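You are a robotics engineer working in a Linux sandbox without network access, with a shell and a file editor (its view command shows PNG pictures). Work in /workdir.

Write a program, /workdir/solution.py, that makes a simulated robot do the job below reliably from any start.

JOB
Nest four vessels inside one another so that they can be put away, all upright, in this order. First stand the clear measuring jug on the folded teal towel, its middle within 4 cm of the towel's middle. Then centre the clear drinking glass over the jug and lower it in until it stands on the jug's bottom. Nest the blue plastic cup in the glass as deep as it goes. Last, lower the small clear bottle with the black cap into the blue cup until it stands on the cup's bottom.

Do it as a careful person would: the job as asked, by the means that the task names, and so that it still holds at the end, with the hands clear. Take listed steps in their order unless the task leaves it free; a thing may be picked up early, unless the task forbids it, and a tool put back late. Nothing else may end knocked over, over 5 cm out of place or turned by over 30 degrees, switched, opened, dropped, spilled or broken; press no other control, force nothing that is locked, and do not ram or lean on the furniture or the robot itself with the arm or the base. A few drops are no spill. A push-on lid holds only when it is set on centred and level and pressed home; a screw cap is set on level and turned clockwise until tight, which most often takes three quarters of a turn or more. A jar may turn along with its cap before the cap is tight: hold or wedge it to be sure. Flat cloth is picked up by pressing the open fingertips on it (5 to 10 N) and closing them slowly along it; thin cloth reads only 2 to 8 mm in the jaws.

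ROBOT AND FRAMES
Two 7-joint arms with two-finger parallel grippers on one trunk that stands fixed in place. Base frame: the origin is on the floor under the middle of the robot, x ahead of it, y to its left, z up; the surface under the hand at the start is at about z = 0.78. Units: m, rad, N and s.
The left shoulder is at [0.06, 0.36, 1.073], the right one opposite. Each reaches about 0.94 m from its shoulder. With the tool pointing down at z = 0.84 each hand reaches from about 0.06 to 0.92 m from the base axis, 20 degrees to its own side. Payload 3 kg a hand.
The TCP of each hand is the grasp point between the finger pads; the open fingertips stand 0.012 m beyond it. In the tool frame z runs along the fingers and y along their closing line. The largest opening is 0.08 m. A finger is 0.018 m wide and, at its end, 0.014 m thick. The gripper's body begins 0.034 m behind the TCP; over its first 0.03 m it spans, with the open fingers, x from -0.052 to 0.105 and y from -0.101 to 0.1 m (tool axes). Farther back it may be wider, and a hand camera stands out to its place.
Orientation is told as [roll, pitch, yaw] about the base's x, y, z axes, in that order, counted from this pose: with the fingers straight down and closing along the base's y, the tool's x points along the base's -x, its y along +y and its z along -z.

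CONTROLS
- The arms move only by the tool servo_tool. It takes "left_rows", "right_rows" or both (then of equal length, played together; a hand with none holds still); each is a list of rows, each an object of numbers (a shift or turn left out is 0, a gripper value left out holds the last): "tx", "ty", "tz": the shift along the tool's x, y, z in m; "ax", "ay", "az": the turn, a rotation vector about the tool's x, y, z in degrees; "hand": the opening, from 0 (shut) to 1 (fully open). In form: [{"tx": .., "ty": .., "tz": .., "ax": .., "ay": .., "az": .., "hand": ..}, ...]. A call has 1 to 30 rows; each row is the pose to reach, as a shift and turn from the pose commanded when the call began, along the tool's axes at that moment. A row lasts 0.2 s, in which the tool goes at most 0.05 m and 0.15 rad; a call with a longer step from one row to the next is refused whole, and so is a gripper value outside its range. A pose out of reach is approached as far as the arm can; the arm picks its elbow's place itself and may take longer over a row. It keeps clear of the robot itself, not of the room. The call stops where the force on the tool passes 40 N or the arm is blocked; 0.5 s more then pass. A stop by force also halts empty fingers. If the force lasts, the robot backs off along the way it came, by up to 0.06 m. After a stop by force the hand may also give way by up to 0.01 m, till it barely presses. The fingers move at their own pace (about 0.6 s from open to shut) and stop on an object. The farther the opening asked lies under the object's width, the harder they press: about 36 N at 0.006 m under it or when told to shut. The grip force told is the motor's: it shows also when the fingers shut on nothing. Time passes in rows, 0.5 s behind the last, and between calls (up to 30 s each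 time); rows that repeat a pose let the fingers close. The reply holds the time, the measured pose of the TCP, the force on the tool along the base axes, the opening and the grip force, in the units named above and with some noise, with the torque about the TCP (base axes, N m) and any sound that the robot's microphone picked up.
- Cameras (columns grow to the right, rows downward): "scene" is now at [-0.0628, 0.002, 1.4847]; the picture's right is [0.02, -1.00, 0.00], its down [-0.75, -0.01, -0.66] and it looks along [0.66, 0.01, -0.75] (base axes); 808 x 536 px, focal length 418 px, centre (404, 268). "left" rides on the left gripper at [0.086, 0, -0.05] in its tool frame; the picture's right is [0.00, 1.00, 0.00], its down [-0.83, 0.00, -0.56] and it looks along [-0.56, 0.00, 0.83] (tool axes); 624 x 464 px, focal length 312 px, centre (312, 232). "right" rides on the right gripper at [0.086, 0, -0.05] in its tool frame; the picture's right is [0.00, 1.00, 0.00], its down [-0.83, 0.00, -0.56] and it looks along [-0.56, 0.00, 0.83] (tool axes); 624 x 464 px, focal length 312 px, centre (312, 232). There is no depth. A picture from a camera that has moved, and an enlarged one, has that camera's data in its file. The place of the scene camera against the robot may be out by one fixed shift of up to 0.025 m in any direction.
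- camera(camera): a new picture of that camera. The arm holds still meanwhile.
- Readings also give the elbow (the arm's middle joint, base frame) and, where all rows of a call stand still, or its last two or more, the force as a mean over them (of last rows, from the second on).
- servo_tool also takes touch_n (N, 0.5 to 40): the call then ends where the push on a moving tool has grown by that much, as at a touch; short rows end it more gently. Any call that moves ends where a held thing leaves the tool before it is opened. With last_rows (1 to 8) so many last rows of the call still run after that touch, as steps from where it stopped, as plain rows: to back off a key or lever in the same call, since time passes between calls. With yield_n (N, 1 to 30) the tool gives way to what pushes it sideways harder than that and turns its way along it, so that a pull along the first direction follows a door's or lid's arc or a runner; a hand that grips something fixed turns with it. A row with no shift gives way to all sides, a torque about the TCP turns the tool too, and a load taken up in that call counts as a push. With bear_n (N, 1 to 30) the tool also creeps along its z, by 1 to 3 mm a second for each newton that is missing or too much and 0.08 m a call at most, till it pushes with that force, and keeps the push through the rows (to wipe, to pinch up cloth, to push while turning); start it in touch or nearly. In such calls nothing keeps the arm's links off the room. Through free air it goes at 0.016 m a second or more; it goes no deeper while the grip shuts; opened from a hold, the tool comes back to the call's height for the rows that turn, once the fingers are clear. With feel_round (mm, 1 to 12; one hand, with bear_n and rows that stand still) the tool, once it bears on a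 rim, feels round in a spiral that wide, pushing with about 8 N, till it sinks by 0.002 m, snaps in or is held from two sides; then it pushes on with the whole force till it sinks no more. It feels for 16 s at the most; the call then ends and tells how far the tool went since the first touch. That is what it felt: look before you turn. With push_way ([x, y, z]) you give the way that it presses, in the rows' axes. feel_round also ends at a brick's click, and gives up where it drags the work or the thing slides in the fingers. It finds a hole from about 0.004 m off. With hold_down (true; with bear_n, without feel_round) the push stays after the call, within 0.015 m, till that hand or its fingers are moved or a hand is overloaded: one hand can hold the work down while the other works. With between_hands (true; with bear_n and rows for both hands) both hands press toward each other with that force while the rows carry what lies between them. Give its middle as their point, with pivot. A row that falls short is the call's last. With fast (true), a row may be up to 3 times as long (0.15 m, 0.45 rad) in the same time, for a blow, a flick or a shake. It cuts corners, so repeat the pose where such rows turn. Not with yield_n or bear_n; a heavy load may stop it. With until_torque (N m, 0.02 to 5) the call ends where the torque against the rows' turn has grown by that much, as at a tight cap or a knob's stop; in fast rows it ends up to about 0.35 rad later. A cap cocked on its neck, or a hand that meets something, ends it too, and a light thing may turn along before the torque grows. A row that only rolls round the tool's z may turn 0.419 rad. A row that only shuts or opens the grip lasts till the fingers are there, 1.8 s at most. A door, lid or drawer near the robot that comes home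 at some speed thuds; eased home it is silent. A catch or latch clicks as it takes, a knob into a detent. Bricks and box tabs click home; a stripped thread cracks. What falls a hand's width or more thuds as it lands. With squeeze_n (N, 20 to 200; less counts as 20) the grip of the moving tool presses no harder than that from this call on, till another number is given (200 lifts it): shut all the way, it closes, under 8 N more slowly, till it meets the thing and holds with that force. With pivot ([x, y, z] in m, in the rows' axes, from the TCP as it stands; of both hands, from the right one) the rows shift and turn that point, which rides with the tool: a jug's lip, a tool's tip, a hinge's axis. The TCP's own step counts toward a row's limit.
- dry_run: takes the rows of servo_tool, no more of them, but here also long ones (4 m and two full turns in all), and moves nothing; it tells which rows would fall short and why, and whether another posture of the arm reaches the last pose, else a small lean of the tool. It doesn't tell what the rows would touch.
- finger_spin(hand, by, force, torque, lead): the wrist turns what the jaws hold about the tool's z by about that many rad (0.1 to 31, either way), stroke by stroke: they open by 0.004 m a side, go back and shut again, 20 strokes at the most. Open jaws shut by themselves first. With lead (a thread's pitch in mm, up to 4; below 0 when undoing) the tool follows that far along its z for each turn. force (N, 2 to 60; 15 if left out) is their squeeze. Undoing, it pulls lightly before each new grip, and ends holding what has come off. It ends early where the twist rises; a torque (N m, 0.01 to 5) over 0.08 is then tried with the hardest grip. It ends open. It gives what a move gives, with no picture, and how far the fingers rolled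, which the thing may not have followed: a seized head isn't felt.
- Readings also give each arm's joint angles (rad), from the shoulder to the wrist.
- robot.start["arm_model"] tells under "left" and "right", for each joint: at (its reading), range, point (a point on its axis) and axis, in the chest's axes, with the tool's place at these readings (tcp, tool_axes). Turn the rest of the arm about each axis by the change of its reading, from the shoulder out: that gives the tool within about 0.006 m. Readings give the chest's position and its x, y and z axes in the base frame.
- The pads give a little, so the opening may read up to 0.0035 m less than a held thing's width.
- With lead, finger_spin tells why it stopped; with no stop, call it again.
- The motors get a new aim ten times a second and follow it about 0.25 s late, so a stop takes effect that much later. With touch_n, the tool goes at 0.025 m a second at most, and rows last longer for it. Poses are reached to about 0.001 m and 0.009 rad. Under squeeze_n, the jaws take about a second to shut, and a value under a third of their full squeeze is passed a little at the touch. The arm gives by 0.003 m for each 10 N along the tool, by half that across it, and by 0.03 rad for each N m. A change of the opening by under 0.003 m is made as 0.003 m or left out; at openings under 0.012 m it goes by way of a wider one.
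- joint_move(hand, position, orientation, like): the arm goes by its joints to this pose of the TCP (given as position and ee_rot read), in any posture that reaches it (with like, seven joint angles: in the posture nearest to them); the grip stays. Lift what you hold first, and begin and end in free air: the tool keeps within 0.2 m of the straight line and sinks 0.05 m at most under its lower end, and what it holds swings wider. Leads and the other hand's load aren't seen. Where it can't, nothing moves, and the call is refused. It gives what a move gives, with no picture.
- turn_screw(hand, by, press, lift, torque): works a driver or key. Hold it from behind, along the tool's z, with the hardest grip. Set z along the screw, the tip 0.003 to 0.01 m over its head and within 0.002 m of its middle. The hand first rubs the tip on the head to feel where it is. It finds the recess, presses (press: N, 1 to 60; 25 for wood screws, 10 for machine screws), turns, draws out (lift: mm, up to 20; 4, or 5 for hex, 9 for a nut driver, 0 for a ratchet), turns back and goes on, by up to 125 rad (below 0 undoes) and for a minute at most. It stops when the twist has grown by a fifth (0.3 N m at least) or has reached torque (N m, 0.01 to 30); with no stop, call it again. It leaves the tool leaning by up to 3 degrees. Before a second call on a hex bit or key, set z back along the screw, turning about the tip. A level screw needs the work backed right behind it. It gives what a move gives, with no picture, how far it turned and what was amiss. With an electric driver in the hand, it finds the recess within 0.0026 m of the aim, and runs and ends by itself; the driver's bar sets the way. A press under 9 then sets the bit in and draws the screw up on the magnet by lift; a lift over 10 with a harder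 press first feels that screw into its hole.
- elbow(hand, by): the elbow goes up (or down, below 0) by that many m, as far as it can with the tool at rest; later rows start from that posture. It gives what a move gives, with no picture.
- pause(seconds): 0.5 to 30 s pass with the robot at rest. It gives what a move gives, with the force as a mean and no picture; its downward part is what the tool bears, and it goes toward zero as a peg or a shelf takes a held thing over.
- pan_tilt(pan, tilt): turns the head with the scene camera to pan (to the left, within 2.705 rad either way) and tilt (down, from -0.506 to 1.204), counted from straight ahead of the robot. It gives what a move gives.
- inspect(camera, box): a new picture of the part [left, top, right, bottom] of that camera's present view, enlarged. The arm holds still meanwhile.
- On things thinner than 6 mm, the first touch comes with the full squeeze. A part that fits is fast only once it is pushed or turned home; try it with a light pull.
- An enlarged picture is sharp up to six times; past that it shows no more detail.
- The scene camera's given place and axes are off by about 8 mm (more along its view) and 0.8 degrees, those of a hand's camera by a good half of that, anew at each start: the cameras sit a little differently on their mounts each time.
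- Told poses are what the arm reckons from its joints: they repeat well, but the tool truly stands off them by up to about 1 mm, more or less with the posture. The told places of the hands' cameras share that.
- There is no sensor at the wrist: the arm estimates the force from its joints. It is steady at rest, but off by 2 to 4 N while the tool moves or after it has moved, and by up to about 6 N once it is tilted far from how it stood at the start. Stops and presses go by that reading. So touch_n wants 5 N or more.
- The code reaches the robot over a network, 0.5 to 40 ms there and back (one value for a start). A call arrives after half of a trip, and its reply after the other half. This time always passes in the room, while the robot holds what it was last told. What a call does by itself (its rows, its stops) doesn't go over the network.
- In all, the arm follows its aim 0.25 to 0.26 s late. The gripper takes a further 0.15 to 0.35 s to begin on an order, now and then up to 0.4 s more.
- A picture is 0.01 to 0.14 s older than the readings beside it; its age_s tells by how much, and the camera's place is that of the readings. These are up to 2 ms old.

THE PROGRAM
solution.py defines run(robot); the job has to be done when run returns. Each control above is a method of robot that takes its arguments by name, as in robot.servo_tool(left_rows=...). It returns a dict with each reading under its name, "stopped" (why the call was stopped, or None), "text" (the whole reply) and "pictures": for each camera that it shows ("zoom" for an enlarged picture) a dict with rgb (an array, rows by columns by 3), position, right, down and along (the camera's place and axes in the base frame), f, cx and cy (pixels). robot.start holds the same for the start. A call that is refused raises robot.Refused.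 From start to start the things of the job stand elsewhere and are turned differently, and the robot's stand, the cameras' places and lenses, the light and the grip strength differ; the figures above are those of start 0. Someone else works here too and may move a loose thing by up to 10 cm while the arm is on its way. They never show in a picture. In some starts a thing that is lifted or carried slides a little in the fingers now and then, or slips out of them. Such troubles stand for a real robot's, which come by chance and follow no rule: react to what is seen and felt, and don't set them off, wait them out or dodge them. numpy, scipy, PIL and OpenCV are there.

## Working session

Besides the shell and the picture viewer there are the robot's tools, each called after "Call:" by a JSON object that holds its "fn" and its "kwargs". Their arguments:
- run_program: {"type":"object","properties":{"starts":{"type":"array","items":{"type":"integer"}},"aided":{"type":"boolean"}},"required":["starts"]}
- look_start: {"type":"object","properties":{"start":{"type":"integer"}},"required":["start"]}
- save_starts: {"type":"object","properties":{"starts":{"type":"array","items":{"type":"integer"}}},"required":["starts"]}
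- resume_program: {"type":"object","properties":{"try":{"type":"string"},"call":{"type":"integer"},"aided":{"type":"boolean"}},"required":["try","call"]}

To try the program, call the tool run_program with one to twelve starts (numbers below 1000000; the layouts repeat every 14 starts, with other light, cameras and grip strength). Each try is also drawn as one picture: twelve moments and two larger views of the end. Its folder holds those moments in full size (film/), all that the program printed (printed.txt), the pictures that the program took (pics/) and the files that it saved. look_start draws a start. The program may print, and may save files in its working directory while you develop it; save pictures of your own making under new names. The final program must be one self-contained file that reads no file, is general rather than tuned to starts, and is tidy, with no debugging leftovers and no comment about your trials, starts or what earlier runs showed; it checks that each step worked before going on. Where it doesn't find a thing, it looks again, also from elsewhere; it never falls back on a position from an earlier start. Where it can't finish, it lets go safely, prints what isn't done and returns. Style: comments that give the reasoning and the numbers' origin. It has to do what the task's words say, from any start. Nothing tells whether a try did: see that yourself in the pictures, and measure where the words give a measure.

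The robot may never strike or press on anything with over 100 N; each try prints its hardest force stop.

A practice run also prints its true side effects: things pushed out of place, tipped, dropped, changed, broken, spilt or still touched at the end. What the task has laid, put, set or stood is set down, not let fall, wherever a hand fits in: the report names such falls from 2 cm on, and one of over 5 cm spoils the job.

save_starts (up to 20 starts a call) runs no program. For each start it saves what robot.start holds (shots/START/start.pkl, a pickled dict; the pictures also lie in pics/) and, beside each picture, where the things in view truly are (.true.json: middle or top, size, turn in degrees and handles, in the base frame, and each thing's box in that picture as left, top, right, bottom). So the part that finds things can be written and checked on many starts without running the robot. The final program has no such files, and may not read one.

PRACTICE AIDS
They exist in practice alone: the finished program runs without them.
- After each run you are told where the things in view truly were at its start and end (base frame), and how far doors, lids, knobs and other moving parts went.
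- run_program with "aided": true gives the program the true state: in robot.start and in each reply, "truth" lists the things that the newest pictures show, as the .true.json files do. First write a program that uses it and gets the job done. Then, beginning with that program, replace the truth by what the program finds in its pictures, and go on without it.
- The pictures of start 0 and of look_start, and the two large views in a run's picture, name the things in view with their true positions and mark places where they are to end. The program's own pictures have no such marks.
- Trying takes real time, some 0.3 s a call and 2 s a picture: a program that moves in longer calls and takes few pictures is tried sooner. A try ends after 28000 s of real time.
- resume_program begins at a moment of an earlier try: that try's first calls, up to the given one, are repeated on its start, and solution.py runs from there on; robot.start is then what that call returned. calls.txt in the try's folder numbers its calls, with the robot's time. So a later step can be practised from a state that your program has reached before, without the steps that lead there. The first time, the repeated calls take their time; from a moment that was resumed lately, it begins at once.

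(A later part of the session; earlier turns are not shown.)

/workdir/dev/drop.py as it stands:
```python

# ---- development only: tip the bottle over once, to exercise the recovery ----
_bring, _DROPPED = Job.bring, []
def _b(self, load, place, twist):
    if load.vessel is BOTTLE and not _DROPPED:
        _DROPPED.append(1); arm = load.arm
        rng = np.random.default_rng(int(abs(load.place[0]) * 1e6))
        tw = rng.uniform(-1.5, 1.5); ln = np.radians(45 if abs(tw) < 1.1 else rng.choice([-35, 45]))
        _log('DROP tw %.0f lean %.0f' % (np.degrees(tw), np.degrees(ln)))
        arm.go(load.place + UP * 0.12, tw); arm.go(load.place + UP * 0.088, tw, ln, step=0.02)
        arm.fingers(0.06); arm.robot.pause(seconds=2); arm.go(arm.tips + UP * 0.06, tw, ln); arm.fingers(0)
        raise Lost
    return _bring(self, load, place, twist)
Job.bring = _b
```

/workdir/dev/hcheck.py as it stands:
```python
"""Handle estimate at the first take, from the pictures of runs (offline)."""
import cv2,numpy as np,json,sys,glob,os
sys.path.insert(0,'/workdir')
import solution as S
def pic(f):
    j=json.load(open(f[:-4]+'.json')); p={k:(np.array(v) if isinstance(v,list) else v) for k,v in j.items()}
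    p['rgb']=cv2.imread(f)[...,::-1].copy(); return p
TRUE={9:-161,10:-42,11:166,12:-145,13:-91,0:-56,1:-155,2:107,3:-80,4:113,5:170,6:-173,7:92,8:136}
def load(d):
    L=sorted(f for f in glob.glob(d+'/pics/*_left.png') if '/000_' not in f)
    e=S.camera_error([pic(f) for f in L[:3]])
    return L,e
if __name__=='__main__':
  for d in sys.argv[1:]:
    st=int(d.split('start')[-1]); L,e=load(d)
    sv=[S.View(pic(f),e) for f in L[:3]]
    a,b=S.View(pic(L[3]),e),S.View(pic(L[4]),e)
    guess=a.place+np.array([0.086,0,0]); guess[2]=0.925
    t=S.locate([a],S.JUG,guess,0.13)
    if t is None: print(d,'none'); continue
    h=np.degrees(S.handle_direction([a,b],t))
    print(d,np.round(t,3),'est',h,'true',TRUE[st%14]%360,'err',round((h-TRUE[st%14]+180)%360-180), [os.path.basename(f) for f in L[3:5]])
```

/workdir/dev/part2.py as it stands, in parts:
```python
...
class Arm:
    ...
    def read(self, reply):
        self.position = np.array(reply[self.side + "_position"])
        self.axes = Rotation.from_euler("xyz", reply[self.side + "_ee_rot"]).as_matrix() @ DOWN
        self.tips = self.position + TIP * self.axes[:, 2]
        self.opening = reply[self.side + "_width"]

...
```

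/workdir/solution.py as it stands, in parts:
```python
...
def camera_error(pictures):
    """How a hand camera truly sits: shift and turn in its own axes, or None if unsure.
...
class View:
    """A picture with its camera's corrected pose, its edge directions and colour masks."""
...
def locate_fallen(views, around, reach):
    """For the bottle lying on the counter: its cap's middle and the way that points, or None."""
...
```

Call:
{"fn": "run_program", "kwargs": {"starts": [75,76,77,78,79,80,81,82,83,84,85,86]}}

```text
start 75: the program ran to its end; ended at 173 s after 109 calls; force stops 0; side effects: none; picture: runs/034_start75/film.png
truly, at the start (base frame, m): measuring jug middle [0.827, 0.288, 0.852], turned 170.0 degrees; folded hand towel middle [0.73, 0.004, 0.807], turned 175.0 degrees; tooth glass middle [0.804, -0.206, 0.845], turned 28.0 degrees; plastic cup middle [0.846, -0.404, 0.83], turned 179.0 degrees; travel bottle middle [0.71, -0.35, 0.819], turned -180.0 degrees; travel bottle cap middle [0.71, -0.35, 0.854], turned 180.0 degrees
truly, at the end (base frame, m): measuring jug middle [0.727, 0.009, 0.908], turned 107.0 degrees; folded hand towel middle [0.73, 0.004, 0.807], turned 175.0 degrees; tooth glass middle [0.733, -0.004, 0.904], turned 49.0 degrees; plastic cup middle [0.733, -0.004, 0.9], turned -143.0 degrees; travel bottle middle [0.732, -0.003, 0.893], turned -150.0 degrees
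truly, parts that move: dryer switch slides from 0 (shut) to 12 (open) mm: 0 at the start, 0 to 0 on the way, 0 at the end; toothbrush button slides from 0 (shut) to 2 (open) mm: -0 at the start, -0 to -0 on the way, -0 at the end; left top drawer slides from 0 (shut) to 380 (open) mm: 0 at the start, 0 to 0 on the way, 0 at the end; monday lid turns from 0 (shut) to 115 (open) degrees: -0 at the start, -0 to -0 on the way, -0 at the end; tuesday lid turns from 0 (shut) to 115 (open) degrees: -0 at the start, -0 to -0 on the way, -0 at the end; wednesday lid turns from 0 (shut) to 115 (open) degrees: -0 at the start, -0 to -0 on the way, -0 at the end; thursday lid turns from 0 (shut) to 115 (open) degrees: -0 at the start, -0 to -0 on the way, -0 at the end; friday lid turns from 0 (shut) to 115 (open) degrees: -0 at the start, -0 to -0 on the way, -0 at the end
Done: bottle in cup in glass in jug, on the towel.

start 76: the program ran to its end; ended at 166 s after 109 calls; force stops 0; side effects: none; picture: runs/034_start76/film.png
truly, at the start (base frame, m): measuring jug middle [0.607, 0.33, 0.852], turned -173.0 degrees; folded hand towel middle [0.654, 0.051, 0.807], turned -155.0 degrees; tooth glass middle [0.607, -0.249, 0.845], turned 110.0 degrees; plastic cup middle [0.791, -0.355, 0.83], turned -11.0 degrees; travel bottle middle [0.66, -0.35, 0.819], turned 180.0 degrees; travel bottle cap middle [0.66, -0.35, 0.854], turned 180.0 degrees
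truly, at the end (base frame, m): measuring jug middle [0.648, 0.051, 0.908], turned 167.0 degrees; folded hand towel middle [0.654, 0.051, 0.807], turned -155.0 degrees; tooth glass middle [0.661, 0.047, 0.904], turned 132.0 degrees; plastic cup middle [0.661, 0.047, 0.9], turned 23.0 degrees; travel bottle middle [0.662, 0.048, 0.893], turned -155.0 degrees
truly, parts that move: dryer switch slides from 0 (shut) to 12 (open) mm: 0 at the start, 0 to 0 on the way, 0 at the end; left top drawer slides from 0 (shut) to 380 (open) mm: 0 at the start, 0 to 0 on the way, 0 at the end; toothbrush button slides from 0 (shut) to 2 (open) mm: -0 at the start, -0 to -0 on the way, -0 at the end; monday lid turns from 0 (shut) to 115 (open) degrees: -0 at the start, -0 to -0 on the way, -0 at the end; tuesday lid turns from 0 (shut) to 115 (open) degrees: -0 at the start, -0 to -0 on the way, -0 at the end; wednesday lid turns from 0 (shut) to 115 (open) degrees: -0 at the start, -0 to -0 on the way, -0 at the end; thursday lid turns from 0 (shut) to 115 (open) degrees: -0 at the start, -0 to -0 on the way, -0 at the end; friday lid turns from 0 (shut) to 115 (open) degrees: -0 at the start, -0 to -0 on the way, -0 at the end
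Done: bottle in cup in glass in jug, on the towel.

start 77: the program ran to its end; ended at 169 s after 109 calls; force stops 0; side effects: none; picture: runs/034_start77/film.png
truly, at the start (base frame, m): measuring jug middle [0.661, 0.304, 0.852], turned 92.0 degrees; folded hand towel middle [0.721, -0.003, 0.807], turned -101.0 degrees; tooth glass middle [0.819, -0.23, 0.845], turned 79.0 degrees; plastic cup middle [0.693, -0.223, 0.83], turned -129.0 degrees; travel bottle middle [0.71, -0.4, 0.819], turned 180.0 degrees; travel bottle cap middle [0.71, -0.4, 0.854], turned 180.0 degrees
truly, at the end (base frame, m): measuring jug middle [0.725, 0.005, 0.908], turned 85.0 degrees; folded hand towel middle [0.721, -0.003, 0.807], turned -101.0 degrees; tooth glass middle [0.722, -0.011, 0.904], turned 99.0 degrees; plastic cup middle [0.722, -0.011, 0.9], turned -113.0 degrees; travel bottle middle [0.721, -0.009, 0.893], turned -150.0 degrees
truly, parts that move: dryer switch slides from 0 (shut) to 12 (open) mm: 0 at the start, 0 to 0 on the way, 0 at the end; left top drawer slides from 0 (shut) to 380 (open) mm: 0 at the start, 0 to 0 on the way, 0 at the end; monday lid turns from 0 (shut) to 115 (open) degrees: -0 at the start, -0 to -0 on the way, -0 at the end; tuesday lid turns from 0 (shut) to 115 (open) degrees: -0 at the start, -0 to -0 on the way, -0 at the end; wednesday lid turns from 0 (shut) to 115 (open) degrees: -0 at the start, -0 to -0 on the way, -0 at the end; thursday lid turns from 0 (shut) to 115 (open) degrees: -0 at the start, -0 to -0 on the way, -0 at the end; friday lid turns from 0 (shut) to 115 (open) degrees: -0 at the start, -0 to -0 on the way, -0 at the end; saturday lid turns from 0 (shut) to 115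 (open) degrees: -0 at the start, -0 to -0 on the way, -0 at the end
Done: bottle in cup in glass in jug, on the towel.

start 78: the program ran to its end; ended at 167 s after 109 calls; force stops 0; side effects: none; picture: runs/034_start78/film.png
truly, at the start (base frame, m): measuring jug middle [0.771, 0.322, 0.852], turned 136.0 degrees; folded hand towel middle [0.803, 0.041, 0.807], turned 5.0 degrees; tooth glass middle [0.774, -0.195, 0.845], turned -109.0 degrees; plastic cup middle [0.87, -0.465, 0.83], turned 92.0 degrees; travel bottle middle [0.76, -0.35, 0.819], turned -180.0 degrees; travel bottle cap middle [0.76, -0.35, 0.854], turned 180.0 degrees
truly, at the end (base frame, m): measuring jug middle [0.779, 0.041, 0.908], turned 116.0 degrees; folded hand towel middle [0.803, 0.041, 0.807], turned 5.0 degrees; tooth glass middle [0.781, 0.028, 0.904], turned -94.0 degrees; plastic cup middle [0.782, 0.028, 0.9], turned 128.0 degrees
truly, parts that move: dryer switch slides from 0 (shut) to 12 (open) mm: 0 at the start, 0 to 0 on the way, 0 at the end; toothbrush button slides from 0 (shut) to 2 (open) mm: -0 at the start, -0 to -0 on the way, -0 at the end; left top drawer slides from 0 (shut) to 380 (open) mm: 0 at the start, 0 to 0 on the way, 0 at the end; monday lid turns from 0 (shut) to 115 (open) degrees: -0 at the start, -0 to -0 on the way, -0 at the end; tuesday lid turns from 0 (shut) to 115 (open) degrees: -0 at the start, -0 to -0 on the way, -0 at the end; wednesday lid turns from 0 (shut) to 115 (open) degrees: -0 at the start, -0 to -0 on the way, -0 at the end; thursday lid turns from 0 (shut) to 115 (open) degrees: -0 at the start, -0 to -0 on the way, -0 at the end; friday lid turns from 0 (shut) to 115 (open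) degrees: -0 at the start, -0 to -0 on the way, -0 at the end
Done: bottle in cup in glass in jug, on the towel.

start 79: the program ran to its end; ended at 173 s after 109 calls; force stops 0; side effects: none; picture: runs/034_start79/film.png
truly, at the start (base frame, m): measuring jug middle [0.687, 0.424, 0.852], turned -161.0 degrees; folded hand towel middle [0.733, 0.097, 0.807], turned 63.0 degrees; tooth glass middle [0.757, -0.197, 0.845], turned 51.0 degrees; plastic cup middle [0.811, -0.364, 0.83], turned 46.0 degrees; travel bottle middle [0.66, -0.35, 0.819], turned 180.0 degrees; travel bottle cap middle [0.66, -0.35, 0.854], turned 180.0 degrees
truly, at the end (base frame, m): measuring jug middle [0.709, 0.087, 0.908], turned 165.0 degrees; folded hand towel middle [0.733, 0.097, 0.807], turned 63.0 degrees; tooth glass middle [0.723, 0.083, 0.904], turned 72.0 degrees; plastic cup middle [0.723, 0.083, 0.9], turned 81.0 degrees; travel bottle middle [0.723, 0.081, 0.893], turned -147.0 degrees
truly, parts that move: dryer switch slides from 0 (shut) to 12 (open) mm: 0 at the start, 0 to 0 on the way, 0 at the end; left top drawer slides from 0 (shut) to 380 (open) mm: 0 at the start, 0 to 0 on the way, 0 at the end; toothbrush button slides from 0 (shut) to 2 (open) mm: -0 at the start, -0 to -0 on the way, -0 at the end; monday lid turns from 0 (shut) to 115 (open) degrees: -0 at the start, -0 to -0 on the way, -0 at the end; tuesday lid turns from 0 (shut) to 115 (open) degrees: -0 at the start, -0 to -0 on the way, -0 at the end; wednesday lid turns from 0 (shut) to 115 (open) degrees: -0 at the start, -0 to -0 on the way, -0 at the end; thursday lid turns from 0 (shut) to 115 (open) degrees: -0 at the start, -0 to -0 on the way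, -0 at the end; friday lid turns from 0 (shut) to 115 (open) degrees: -0 at the start, -0 to -0 on the way, -0 at the end
Done: bottle in cup in glass in jug, on the towel.

start 80: the program ran to its end; ended at 168 s after 109 calls; force stops 0; side effects: none; picture: runs/034_start80/film.png
truly, at the start (base frame, m): measuring jug middle [0.668, 0.31, 0.852], turned -42.0 degrees; folded hand towel middle [0.794, 0.028, 0.807], turned 179.0 degrees; tooth glass middle [0.794, -0.238, 0.845], turned -34.0 degrees; plastic cup middle [0.639, -0.315, 0.83], turned -16.0 degrees; travel bottle middle [0.71, -0.4, 0.819], turned -180.0 degrees; travel bottle cap middle [0.71, -0.4, 0.854], turned 180.0 degrees
truly, at the end (base frame, m): measuring jug middle [0.781, 0.011, 0.908], turned -63.0 degrees; folded hand towel middle [0.794, 0.028, 0.807], turned 179.0 degrees; tooth glass middle [0.773, 0.022, 0.904], turned -20.0 degrees; plastic cup middle [0.773, 0.022, 0.9], turned 6.0 degrees
truly, parts that move: dryer switch slides from 0 (shut) to 12 (open) mm: 0 at the start, 0 to 0 on the way, 0 at the end; left top drawer slides from 0 (shut) to 380 (open) mm: 0 at the start, 0 to 0 on the way, 0 at the end; monday lid turns from 0 (shut) to 115 (open) degrees: -0 at the start, -0 to -0 on the way, -0 at the end; tuesday lid turns from 0 (shut) to 115 (open) degrees: -0 at the start, -0 to -0 on the way, -0 at the end; toothbrush button slides from 0 (shut) to 2 (open) mm: -0 at the start, -0 to -0 on the way, -0 at the end; wednesday lid turns from 0 (shut) to 115 (open) degrees: -0 at the start, -0 to -0 on the way, -0 at the end; thursday lid turns from 0 (shut) to 115 (open) degrees: -0 at the start, -0 to -0 on the way, -0 at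 the end; friday lid turns from 0 (shut) to 115 (open) degrees: -0 at the start, -0 to -0 on the way, -0 at the end
Done: bottle in cup in glass in jug, on the towel.

start 81: the program ran to its end; ended at 176 s after 109 calls; force stops 0; side effects: none; picture: runs/034_start81/film.png
truly, at the start (base frame, m): measuring jug middle [0.746, 0.492, 0.852], turned 166.0 degrees; folded hand towel middle [0.748, 0.102, 0.807], turned -105.0 degrees; tooth glass middle [0.65, -0.17, 0.845], turned -145.0 degrees; plastic cup middle [0.687, -0.538, 0.83], turned -47.0 degrees; travel bottle middle [0.71, -0.4, 0.819], turned 180.0 degrees; travel bottle cap middle [0.71, -0.4, 0.854], turned 180.0 degrees
truly, at the end (base frame, m): measuring jug middle [0.736, 0.099, 0.908], turned 114.0 degrees; folded hand towel middle [0.749, 0.101, 0.807], turned -105.0 degrees; tooth glass middle [0.74, 0.084, 0.904], turned -129.0 degrees; plastic cup middle [0.74, 0.084, 0.9], turned 2.0 degrees
truly, parts that move: dryer switch slides from 0 (shut) to 12 (open) mm: 0 at the start, 0 to 0 on the way, 0 at the end; left top drawer slides from 0 (shut) to 380 (open) mm: 0 at the start, 0 to 0 on the way, 0 at the end; toothbrush button slides from 0 (shut) to 2 (open) mm: -0 at the start, -0 to -0 on the way, -0 at the end; monday lid turns from 0 (shut) to 115 (open) degrees: -0 at the start, -0 to -0 on the way, -0 at the end; tuesday lid turns from 0 (shut) to 115 (open) degrees: -0 at the start, -0 to -0 on the way, -0 at the end; wednesday lid turns from 0 (shut) to 115 (open) degrees: -0 at the start, -0 to -0 on the way, -0 at the end; thursday lid turns from 0 (shut) to 115 (open) degrees: -0 at the start, -0 to -0 on the way, -0 at the end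; friday lid turns from 0 (shut) to 115 (open) degrees: -0 at the start, -0 to -0 on the way, -0 at the end
Done: bottle in cup in glass in jug, on the towel.

start 82: the program ran to its end; ended at 440 s after 305 calls; force stops 0; side effects: travel bottle tipped; picture: runs/034_start82/film.png
truly, at the start (base frame, m): measuring jug middle [0.695, 0.367, 0.852], turned -145.0 degrees; folded hand towel middle [0.799, 0.08, 0.807], turned 178.0 degrees; tooth glass middle [0.65, -0.18, 0.845], turned -11.0 degrees; plastic cup middle [0.749, -0.452, 0.83], turned 19.0 degrees; travel bottle middle [0.71, -0.35, 0.819], turned -180.0 degrees; travel bottle cap middle [0.71, -0.35, 0.854], turned 180.0 degrees
truly, at the end (base frame, m): measuring jug middle [0.775, 0.071, 0.908], turned 163.0 degrees; folded hand towel middle [0.8, 0.08, 0.807], turned 178.0 degrees; tooth glass middle [0.787, 0.065, 0.904], turned 0.0 degrees; plastic cup middle [0.787, 0.065, 0.9], turned 44.0 degrees; travel bottle middle [0.897, -0.273, 0.804], turned -179.0 degrees
truly, parts that move: dryer switch slides from 0 (shut) to 12 (open) mm: 0 at the start, 0 to 0 on the way, 0 at the end; left top drawer slides from 0 (shut) to 380 (open) mm: 0 at the start, 0 to 0 on the way, 0 at the end; toothbrush button slides from 0 (shut) to 2 (open) mm: -0 at the start, -0 to -0 on the way, -0 at the end; monday lid turns from 0 (shut) to 115 (open) degrees: -0 at the start, -0 to -0 on the way, -0 at the end; tuesday lid turns from 0 (shut) to 115 (open) degrees: -0 at the start, -0 to -0 on the way, -0 at the end; wednesday lid turns from 0 (shut) to 115 (open) degrees: -0 at the start, -0 to -0 on the way, -0 at the end; thursday lid turns from 0 (shut)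 to 115 (open) degrees: -0 at the start, -0 to -0 on the way, -0 at the end; friday lid turns from 0 (shut) to 115 (open) degrees: -0 at the start, -0 to -0 on the way, -0 at the end
The bottle slipped out of the fingers.
Stopped: the bottle could not be gripped.
Not done: bottle not in place.

start 83: the program ran to its end; ended at 165 s after 109 calls; force stops 0; side effects: none; picture: runs/034_start83/film.png
truly, at the start (base frame, m): measuring jug middle [0.784, 0.219, 0.852], turned -91.0 degrees; folded hand towel middle [0.769, -0.036, 0.807], turned -85.0 degrees; tooth glass middle [0.696, -0.283, 0.845], turned -79.0 degrees; plastic cup middle [0.83, -0.342, 0.83], turned 29.0 degrees; travel bottle middle [0.71, -0.4, 0.819], turned -180.0 degrees
truly, at the end (base frame, m): measuring jug middle [0.76, -0.046, 0.908], turned -95.0 degrees; folded hand towel middle [0.769, -0.036, 0.807], turned -85.0 degrees; tooth glass middle [0.765, -0.032, 0.904], turned -56.0 degrees; plastic cup middle [0.765, -0.032, 0.9], turned 61.0 degrees
truly, parts that move: dryer switch slides from 0 (shut) to 12 (open) mm: 0 at the start, 0 to 0 on the way, 0 at the end; toothbrush button slides from 0 (shut) to 2 (open) mm: -0 at the start, -0 to -0 on the way, -0 at the end; left top drawer slides from 0 (shut) to 380 (open) mm: 0 at the start, 0 to 0 on the way, 0 at the end; monday lid turns from 0 (shut) to 115 (open) degrees: -0 at the start, -0 to -0 on the way, -0 at the end; tuesday lid turns from 0 (shut) to 115 (open) degrees: -0 at the start, -0 to -0 on the way, -0 at the end; wednesday lid turns from 0 (shut) to 115 (open) degrees: -0 at the start, -0 to -0 on the way, -0 at the end; friday lid turns from 0 (shut) to 115 (open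) degrees: -0 at the start, -0 to -0 on the way, -0 at the end; saturday lid turns from 0 (shut) to 115 (open) degrees: -0 at the start, -0 to -0 on the way, -0 at the end
Done: bottle in cup in glass in jug, on the towel.

start 84: the program ran to its end; ended at 168 s after 109 calls; force stops 0; side effects: none; picture: runs/034_start84/film.png
truly, at the start (base frame, m): measuring jug middle [0.685, 0.391, 0.852], turned -56.0 degrees; folded hand towel middle [0.658, 0.138, 0.807], turned -89.0 degrees; tooth glass middle [0.803, -0.355, 0.845], turned 21.0 degrees; plastic cup middle [0.677, -0.446, 0.83], turned 33.0 degrees; travel bottle middle [0.66, -0.35, 0.819], turned -180.0 degrees; travel bottle cap middle [0.66, -0.35, 0.854], turned 180.0 degrees
truly, at the end (base frame, m): measuring jug middle [0.655, 0.126, 0.908], turned -81.0 degrees; folded hand towel middle [0.658, 0.138, 0.807], turned -89.0 degrees; tooth glass middle [0.654, 0.139, 0.904], turned 64.0 degrees; plastic cup middle [0.654, 0.139, 0.9], turned 82.0 degrees; travel bottle cap middle [0.655, 0.139, 0.928], turned -141.0 degrees
truly, parts that move: dryer switch slides from 0 (shut) to 12 (open) mm: 0 at the start, 0 to 0 on the way, 0 at the end; left top drawer slides from 0 (shut) to 380 (open) mm: 0 at the start, 0 to 0 on the way, 0 at the end; toothbrush button slides from 0 (shut) to 2 (open) mm: -0 at the start, -0 to -0 on the way, -0 at the end; thursday lid turns from 0 (shut) to 115 (open) degrees: -0 at the start, -0 to -0 on the way, -0 at the end; friday lid turns from 0 (shut) to 115 (open) degrees: -0 at the start, -0 to -0 on the way, -0 at the end; wednesday lid turns from 0 (shut) to 115 (open) degrees: -0 at the start, -0 to -0 on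 the way, -0 at the end; saturday lid turns from 0 (shut) to 115 (open) degrees: -0 at the start, -0 to -0 on the way, -0 at the end; tuesday lid turns from 0 (shut) to 115 (open) degrees: -0 at the start, -0 to -0 on the way, -0 at the end
Done: bottle in cup in glass in jug, on the towel.

start 85: the program ran to its end; ended at 179 s after 119 calls; force stops 0; side effects: none; picture: runs/034_start85/film.png
truly, at the start (base frame, m): measuring jug middle [0.755, 0.417, 0.852], turned -155.0 degrees; folded hand towel middle [0.769, 0.016, 0.807], turned -30.0 degrees; tooth glass middle [0.882, -0.259, 0.845], turned -38.0 degrees; plastic cup middle [0.758, -0.419, 0.83], turned 8.0 degrees; travel bottle middle [0.76, -0.3, 0.819], turned -180.0 degrees; travel bottle cap middle [0.76, -0.3, 0.854], turned 180.0 degrees
truly, at the end (base frame, m): measuring jug middle [0.744, 0.013, 0.908], turned 163.0 degrees; folded hand towel middle [0.769, 0.016, 0.807], turned -30.0 degrees; tooth glass middle [0.757, 0.009, 0.904], turned -18.0 degrees; plastic cup middle [0.757, 0.009, 0.9], turned 41.0 degrees
truly, parts that move: dryer switch slides from 0 (shut) to 12 (open) mm: 0 at the start, 0 to 0 on the way, 0 at the end; left top drawer slides from 0 (shut) to 380 (open) mm: 0 at the start, 0 to 0 on the way, 0 at the end; toothbrush button slides from 0 (shut) to 2 (open) mm: -0 at the start, -0 to -0 on the way, -0 at the end; monday lid turns from 0 (shut) to 115 (open) degrees: -0 at the start, -0 to -0 on the way, -0 at the end; tuesday lid turns from 0 (shut) to 115 (open) degrees: -0 at the start, -0 to -0 on the way, -0 at the end; wednesday lid turns from 0 (shut) to 115 (open) degrees: -0 at the start, -0 to -0 on the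 way, -0 at the end; thursday lid turns from 0 (shut) to 115 (open) degrees: -0 at the start, -0 to -0 on the way, -0 at the end; friday lid turns from 0 (shut) to 115 (open) degrees: -0 at the start, -0 to -0 on the way, -0 at the end
Done: bottle in cup in glass in jug, on the towel.

start 86: the program ran to its end; ended at 182 s after 123 calls; force stops 0; side effects: none; picture: runs/034_start86/film.png
truly, at the start (base frame, m): measuring jug middle [0.685, 0.456, 0.852], turned 107.0 degrees; folded hand towel middle [0.718, 0.049, 0.807], turned -124.0 degrees; tooth glass middle [0.645, -0.205, 0.845], turned -37.0 degrees; plastic cup middle [0.859, -0.266, 0.83], turned 86.0 degrees; travel bottle middle [0.71, -0.35, 0.819], turned 180.0 degrees; travel bottle cap middle [0.71, -0.35, 0.854], turned 180.0 degrees
truly, at the end (base frame, m): measuring jug middle [0.716, 0.052, 0.908], turned 86.0 degrees; folded hand towel middle [0.718, 0.049, 0.807], turned -124.0 degrees; tooth glass middle [0.709, 0.037, 0.904], turned -15.0 degrees; plastic cup middle [0.709, 0.037, 0.9], turned 119.0 degrees; travel bottle middle [0.708, 0.038, 0.893], turned -153.0 degrees
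truly, parts that move: dryer switch slides from 0 (shut) to 12 (open) mm: 0 at the start, 0 to 0 on the way, 0 at the end; left top drawer slides from 0 (shut) to 380 (open) mm: 0 at the start, 0 to 0 on the way, 0 at the end; monday lid turns from 0 (shut) to 115 (open) degrees: -0 at the start, -0 to -0 on the way, -0 at the end; tuesday lid turns from 0 (shut) to 115 (open) degrees: -0 at the start, -0 to -0 on the way, -0 at the end; toothbrush button slides from 0 (shut) to 2 (open) mm: -0 at the start, -0 to -0 on the way, -0 at the end; thursday lid turns from 0 (shut) to 115 (open) degrees: -0 at the start, -0 to -0 on the way, -0 at the end; friday lid turns from 0 (shut) to 115 (open) degrees: -0 at the start, -0 to -0 on the way, -0 at the end; saturday lid turns from 0 (shut) to 115 (open) degrees: -0 at the start, -0 to -0 on the way, -0 at the end
Done: bottle in cup in glass in jug, on the towel.
```

View /workdir/runs/034_start82/film.png

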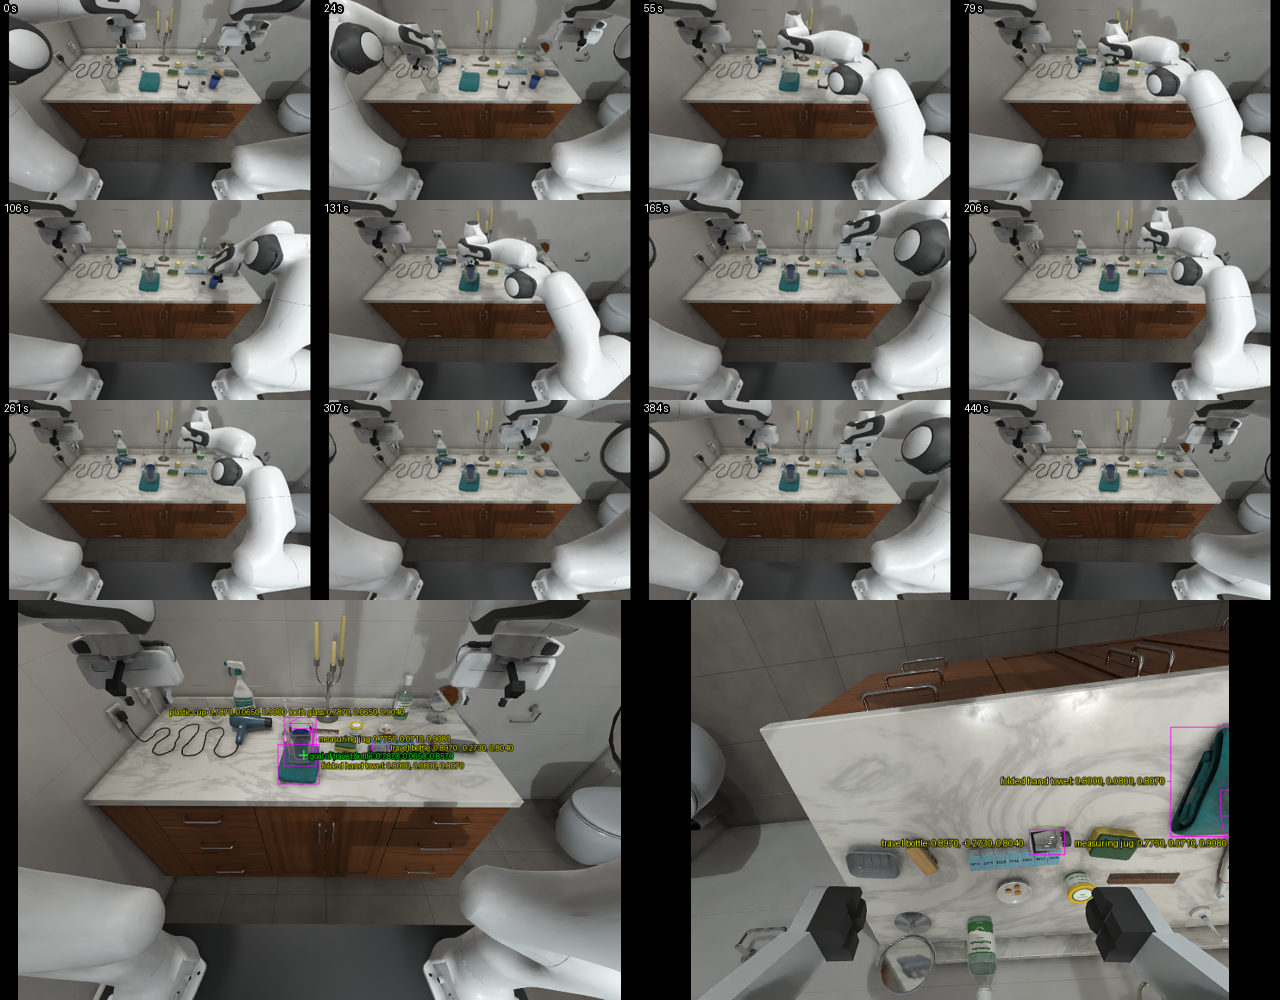

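```bash
cd /workdir && awk 'NR>84 && NR<175{printf "%s:%s:%s ", $1,$2,substr($4,1,3)} END{print ""}' runs/034_start82/calls.txt && python3 - <<'E'
import json,glob,numpy as np
fs=sorted(glob.glob('/workdir/runs/034_start82/pics/*.json'))
for f in fs[26:62]:
    j=json.load(open(f))
    print(f.split('/')[-1], np.round(j['position'],3), np.round(j['along'],2))
print(len(fs))
E
ls runs/034_start82/film; cat dev/build.py
```

```text
85:134.8:ser 86:134.8:cam 87:139.2:ser 88:139.2:cam 89:140.7:ser 90:140.8:cam 91:142.0:ser 92:142.9:ser 93:144.3:ser 94:144.3:cam 95:146.2:ser 96:147.7:ser 97:149.0:ser 98:149.9:ser 99:153.1:ser 100:154.4:ser 101:154.4:cam 102:155.6:ser 103:155.6:cam 104:160.4:ser 105:160.4:cam 106:163.1:ser 107:163.1:cam 108:165.3:ser 109:165.3:cam 110:166.7:ser 111:166.7:cam 112:169.3:ser 113:169.4:cam 114:171.6:ser 115:171.6:cam 116:173.0:ser 117:173.0:cam 118:179.9:ser 119:182.3:ser 120:183.0:ser 121:183.1:cam 122:184.8:ser 123:185.8:ser 124:188.4:ser 125:188.4:cam 126:191.5:ser 127:191.5:cam 128:192.9:ser 129:192.9:cam 130:195.0:ser 131:195.1:cam 132:197.0:ser 133:197.0:cam 134:198.3:ser 135:198.4:cam 136:199.7:ser 137:199.8:cam 138:206.4:ser 139:208.7:ser 140:209.6:ser 141:209.6:cam 142:211.3:ser 143:212.2:ser 144:214.8:ser 145:214.8:cam 146:217.9:ser 147:217.9:cam 148:219.4:ser 149:219.5:cam 150:221.6:ser 151:221.6:cam 152:223.5:ser 153:223.5:cam 154:224.9:ser 155:224.9:cam 156:226.3:ser 157:226.3:cam 158:233.1:ser 159:235.4:ser 160:236.9:ser 161:237.0:cam 162:238.6:ser 163:239.6:ser 164:242.1:ser 165:242.2:cam 166:245.2:ser 167:245.2:cam 168:247.3:ser 169:247.4:cam 170:248.9:ser 171:248.9:cam 172:250.8:ser 173:250.8:cam 174:252.2:ser 
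089_right.json [ 0.72  -0.092  1.134] [ 0.69  0.27 -0.67]
101_right.json [0.7   0.016 1.066] [ 0.67  0.39 -0.63]
103_right.json [ 0.692 -0.01   1.118] [ 0.66  0.37 -0.66]
106_right.json [ 0.622 -0.35   1.094] [ 0.56  0.   -0.83]
108_right.json [ 0.611 -0.349  0.947] [ 0.73  0.01 -0.68]
112_right.json [ 0.611 -0.351  0.895] [ 0.72  0.01 -0.69]
120_right.json [0.7   0.016 1.065] [ 0.66  0.39 -0.64]
123_right.json [ 0.693 -0.01   1.118] [ 0.66  0.36 -0.66]
125_right.json [ 0.62  -0.349  1.095] [ 0.56  0.01 -0.83]
127_left.json [0.538 0.225 1.222] [ 0.54 -0.16 -0.83]
130_left.json [0.536 0.35  1.222] [ 0.56 -0.01 -0.83]
132_left.json [0.536 0.479 1.222] [ 0.55  0.13 -0.83]
134_right.json [ 0.538 -0.224  1.221] [ 0.54  0.15 -0.83]
136_right.json [ 0.534 -0.35   1.222] [ 0.56  0.01 -0.83]
138_right.json [ 0.536 -0.479  1.223] [ 0.54 -0.13 -0.83]
143_right.json [ 0.857 -0.337  0.971] [ 0.27  0.86 -0.43]
147_right.json [ 0.622 -0.35   1.091] [ 0.57  0.   -0.82]
150_left.json [0.539 0.225 1.222] [ 0.54 -0.15 -0.83]
152_left.json [0.534 0.353 1.221] [ 0.56 -0.02 -0.83]
154_left.json [0.538 0.477 1.223] [ 0.54  0.14 -0.83]
156_right.json [ 0.537 -0.224  1.223] [ 0.54  0.15 -0.83]
158_right.json [ 0.534 -0.352  1.222] [ 0.56  0.01 -0.83]
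160_right.json [ 0.536 -0.478  1.223] [ 0.54 -0.14 -0.83]
165_right.json [ 0.858 -0.336  0.965] [ 0.27  0.86 -0.43]
169_right.json [ 0.62  -0.35   1.091] [ 0.56  0.   -0.83]
172_left.json [0.539 0.226 1.222] [ 0.54 -0.15 -0.83]
174_left.json [0.534 0.353 1.221] [ 0.56 -0.02 -0.83]
176_left.json [0.537 0.476 1.222] [ 0.55  0.14 -0.83]
178_right.json [ 0.537 -0.224  1.223] [ 0.54  0.15 -0.83]
180_right.json [ 0.534 -0.351  1.222] [ 0.56  0.01 -0.83]
182_right.json [ 0.536 -0.478  1.222] [ 0.54 -0.14 -0.83]
187_right.json [ 0.858 -0.338  0.971] [ 0.28  0.86 -0.43]
191_right.json [ 0.622 -0.351  1.091] [ 0.57  0.01 -0.82]
193_left.json [0.538 0.224 1.223] [ 0.54 -0.15 -0.83]
196_left.json [0.536 0.351 1.222] [ 0.56 -0.01 -0.83]
198_left.json [0.537 0.479 1.222] [ 0.54  0.14 -0.83]
114
00_0s.png
01_24s.png
02_55s.png
03_79s.png
04_106s.png
05_131s.png
06_165s.png
07_206s.png
08_261s.png
09_307s.png
10_384s.png
11_440s.png
import sys,re
p1=open('dev/part1.py').read(); p2=open('dev/part2.py').read()
if 'final' in sys.argv:
    p1=''.join(l for l in p1.splitlines(True) if 'LAST' not in l); src=p1+p2
else: src=p1+p2+open('dev/shim.py').read()
if 'drop' in sys.argv: src+=open('dev/drop.py').read()
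open('solution.py','w').write(src); compile(src,'s','exec')
```

```bash
cd /workdir && python3 - <<'E'
import sys; sys.path.insert(0,'dev')
from hcheck import *
import solution as S, time
from solution import *
d='runs/034_start82/pics/'
P=lambda n: pic(d+n+'.png')
eR=camera_error([P(n) for n in ('009_right','011_right','013_right')])
L=sorted(f for f in glob.glob(d+'*_left.png') if '/000_' not in f)
eL=camera_error([pic(f) for f in L[:3]])
sv=[View(P(n),eL) for n in ('127_left','130_left','132_left')]+[View(P(n),eR) for n in ('134_right','136_right','138_right')]
cap,ang=locate_fallen(sv,np.array([.75,0,.78]),(0.25,0.7)); print(cap,np.degrees(ang))
for n in ('143_right','165_right','187_right'):
    v=View(P(n),eR)
    for m in (0.48,0.4,0.3,0.2,0.0):
        S.FALLEN_MATCH=m
        r=locate_fallen([v],cap,0.025)
        if r: print(n,m,r[0],np.degrees(r[1])); break
a=cv2.imread(d+'143_right.png'); b=cv2.imread(d+'134_right.png')
cv2.imwrite('/tmp/m2.png',np.hstack([a,b]))
E
```

```text
[ 0.89416763 -0.23684682  0.804     ] 92.0
143_right 0.4 [ 0.89416763 -0.23809739  0.804     ] 95.0
165_right 0.4 [ 0.89416763 -0.23745366  0.804     ] 95.0
187_right 0.4 [ 0.89416763 -0.23810065  0.804     ] 92.0
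```

View /tmp/m2.png

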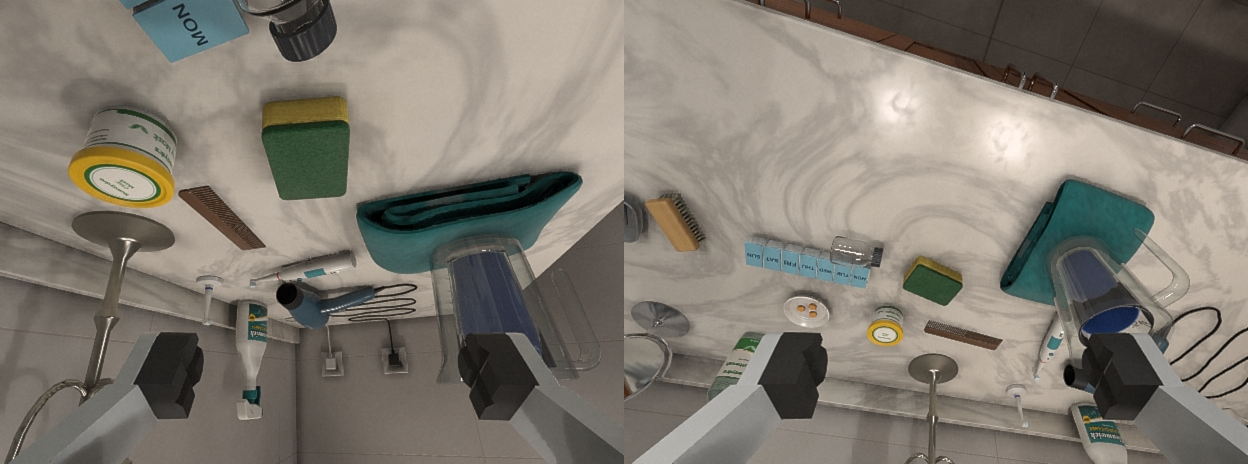

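```bash
cd /workdir && cp solution.py dev/solution_034.py && cp dev/part1.py dev/part1_034.py && cp dev/part2.py dev/part2_034.py && cat dev/drop.py && cat dev/shim.py && grep -n "def pointing" -A4 dev/part*.py && python3 - <<'E'
import json,glob
f=sorted(glob.glob('/workdir/shots/*/pics/*scene*.true.json'))[:1] or sorted(glob.glob('/workdir/shots/*/*.true.json'))[:1]
print(f); print(open(f[0]).read()[:1500])
E
```

```text
# ---- development only: tip the bottle over once, to exercise the recovery ----
_bring, _DROPPED = Job.bring, []
def _b(self, load, place, twist):
    if load.vessel is BOTTLE and not _DROPPED:
        _DROPPED.append(1); arm = load.arm
        rng = np.random.default_rng(int(abs(load.place[0]) * 1e6))
        tw = rng.uniform(-1.5, 1.5); ln = np.radians(45 if abs(tw) < 1.1 else rng.choice([-35, 45]))
        _log('DROP tw %.0f lean %.0f' % (np.degrees(tw), np.degrees(ln)))
        arm.go(load.place + UP * 0.12, tw); arm.go(load.place + UP * 0.088, tw, ln, step=0.02)
        arm.fingers(0.06); arm.robot.pause(seconds=2); arm.go(arm.tips + UP * 0.06, tw, ln); arm.fingers(0)
        raise Lost
    return _bring(self, load, place, twist)
Job.bring = _b

# ---- development logging ----
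_LOG = open('log.txt', 'w')
def _log(*a): print(*a, file=_LOG, flush=True)
_f = lambda v: np.round(v, 4).tolist() if v is not None else None
_servo, _go, _locate, _towel, _handle, _cam, _pic = Arm.servo, Arm.go, locate, locate_towel, handle_direction, camera_error, Arm.picture
def _s(self, rows, **o):
    reply = self.robot.servo_tool(**{self.side + "_rows": rows}, **o); self.read(reply); self._r = reply
    if 'tx' not in rows[0]: _log(self.side, 'fingers', round(rows[0].get('hand', 0) * 0.08, 4), 'tipz %.4f' % self.tips[2], '->', self.opening, 'F', reply[self.side + '_contact_force'], 't', reply['t'], reply['stopped'] or '')
    return reply['stopped']
def _g(self, point, twist=0.0, lean=0.0, above=0.0, step=0.04, touch=None):
    p, _, l = self.pose(point, twist, lean, above); st = _go(self, point, twist, lean, above, step, touch)
    _log(self.side, 'go', _f(point), 'tw %.0f lean %.1f/%.1f' % tuple(np.degrees([twist, lean, l])), 'err', np.round((self.position - p) * 1e3, 1).tolist(), 'tipz %.4f' % self.tips[2], 'w', self.opening, 'F', self._r[self.side + '_contact_force'], 't', self._r['t'], (st or '')[17:75])
    return st
def locate(views, vessel, around, reach, rise=0.0, hidden=0.0):
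    r = _locate(views, vessel, around, reach, rise, hidden); _log('   see', vessel.name, len(views), reach, _f(r), 'score %.2f' % LAST[0]); return r
def locate_towel(*a):
    r = _towel(*a); _log('   see towel', _f(r), 'score %.2f' % LAST[0]); return r
def handle_direction(*a):
    r = _handle(*a); _log('   handle %.0f' % np.degrees(r)); return r
def camera_error(p):
    r = _cam(p); _log('   camera', _f(r)); return r
def _p(self):
    _log('   picture', self.side); return _pic(self)
Arm.servo, Arm.go, Arm.picture = _s, _g, _p
_fallen = locate_fallen
def locate_fallen(*a):
    r = _fallen(*a); _log('   see fallen', len(a[0]), _f(LAST[1]) if r else None, '%.0f' % np.degrees(LAST[2]), 'score %.2f' % LAST[0]); return r
dev/part2.py:14:def pointing(heading, lean):
dev/part2.py-15-    """Tool axes: fingers down, leaning towards `heading` about their closing line."""
dev/part2.py-16-    return Rotation.from_euler("xyz", [0, -lean, heading]).as_matrix() @ DOWN
dev/part2.py-17-
dev/part2.py-18-
--
dev/part2_034.py:14:def pointing(heading, lean):
dev/part2_034.py-15-    """Tool axes: fingers down, leaning towards `heading` about their closing line."""
dev/part2_034.py-16-    return Rotation.from_euler("xyz", [0, -lean, heading]).as_matrix() @ DOWN
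dev/part2_034.py-17-
dev/part2_034.py-18-
--
dev/part2_before_refactor.py:14:def pointing(heading, lean):
dev/part2_before_refactor.py-15-    """Tool axes: fingers down, leaning towards `heading` about their closing line."""
dev/part2_before_refactor.py-16-    return Rotation.from_euler("xyz", [0, -lean, heading]).as_matrix() @ DOWN
dev/part2_before_refactor.py-17-
dev/part2_before_refactor.py-18-
['/workdir/shots/0/pics/000_scene.true.json']
{"time_s": 0.0, "things": [{"name": "measuring jug", "centre": [0.685, 0.391, 0.852], "size": [0.173, 0.12, 0.145], "yaw": -56.0, "tilt": 0, "foot_top_z": [0.78, 0.925], "handles": [[0.73, 0.324, 0.86]], "box": [196, 155, 283, 235]}, {"name": "folded hand towel", "centre": [0.658, 0.138, 0.807], "size": [0.238, 0.176, 0.055], "yaw": -89.0, "tilt": 0, "foot_top_z": [0.77, 0.843], "box": [302, 190, 406, 254]}, {"name": "tooth glass", "centre": [0.803, -0.355, 0.845], "size": [0.088, 0.086, 0.13], "yaw": 21.0, "tilt": 0, "foot_top_z": [0.78, 0.91], "box": [539, 141, 586, 203]}, {"name": "plastic cup", "centre": [0.677, -0.446, 0.83], "size": [0.074, 0.072, 0.1], "yaw": 33.0, "tilt": 0, "foot_top_z": [0.78, 0.88], "box": [588, 187, 634, 238]}, {"name": "travel bottle", "centre": [0.66, -0.35, 0.819], "size": [0.048, 0.048, 0.078], "yaw": -180.0, "tilt": 0, "foot_top_z": [0.78, 0.858], "box": [551, 211, 579, 240]}, {"name": "travel bottle cap", "centre": [0.66, -0.35, 0.854], "size": [0.033, 0.033, 0.015], "yaw": 180.0, "tilt": 0, "foot_top_z": [0.846, 0.861], "box": [563, 203, 580, 218]}]}
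```

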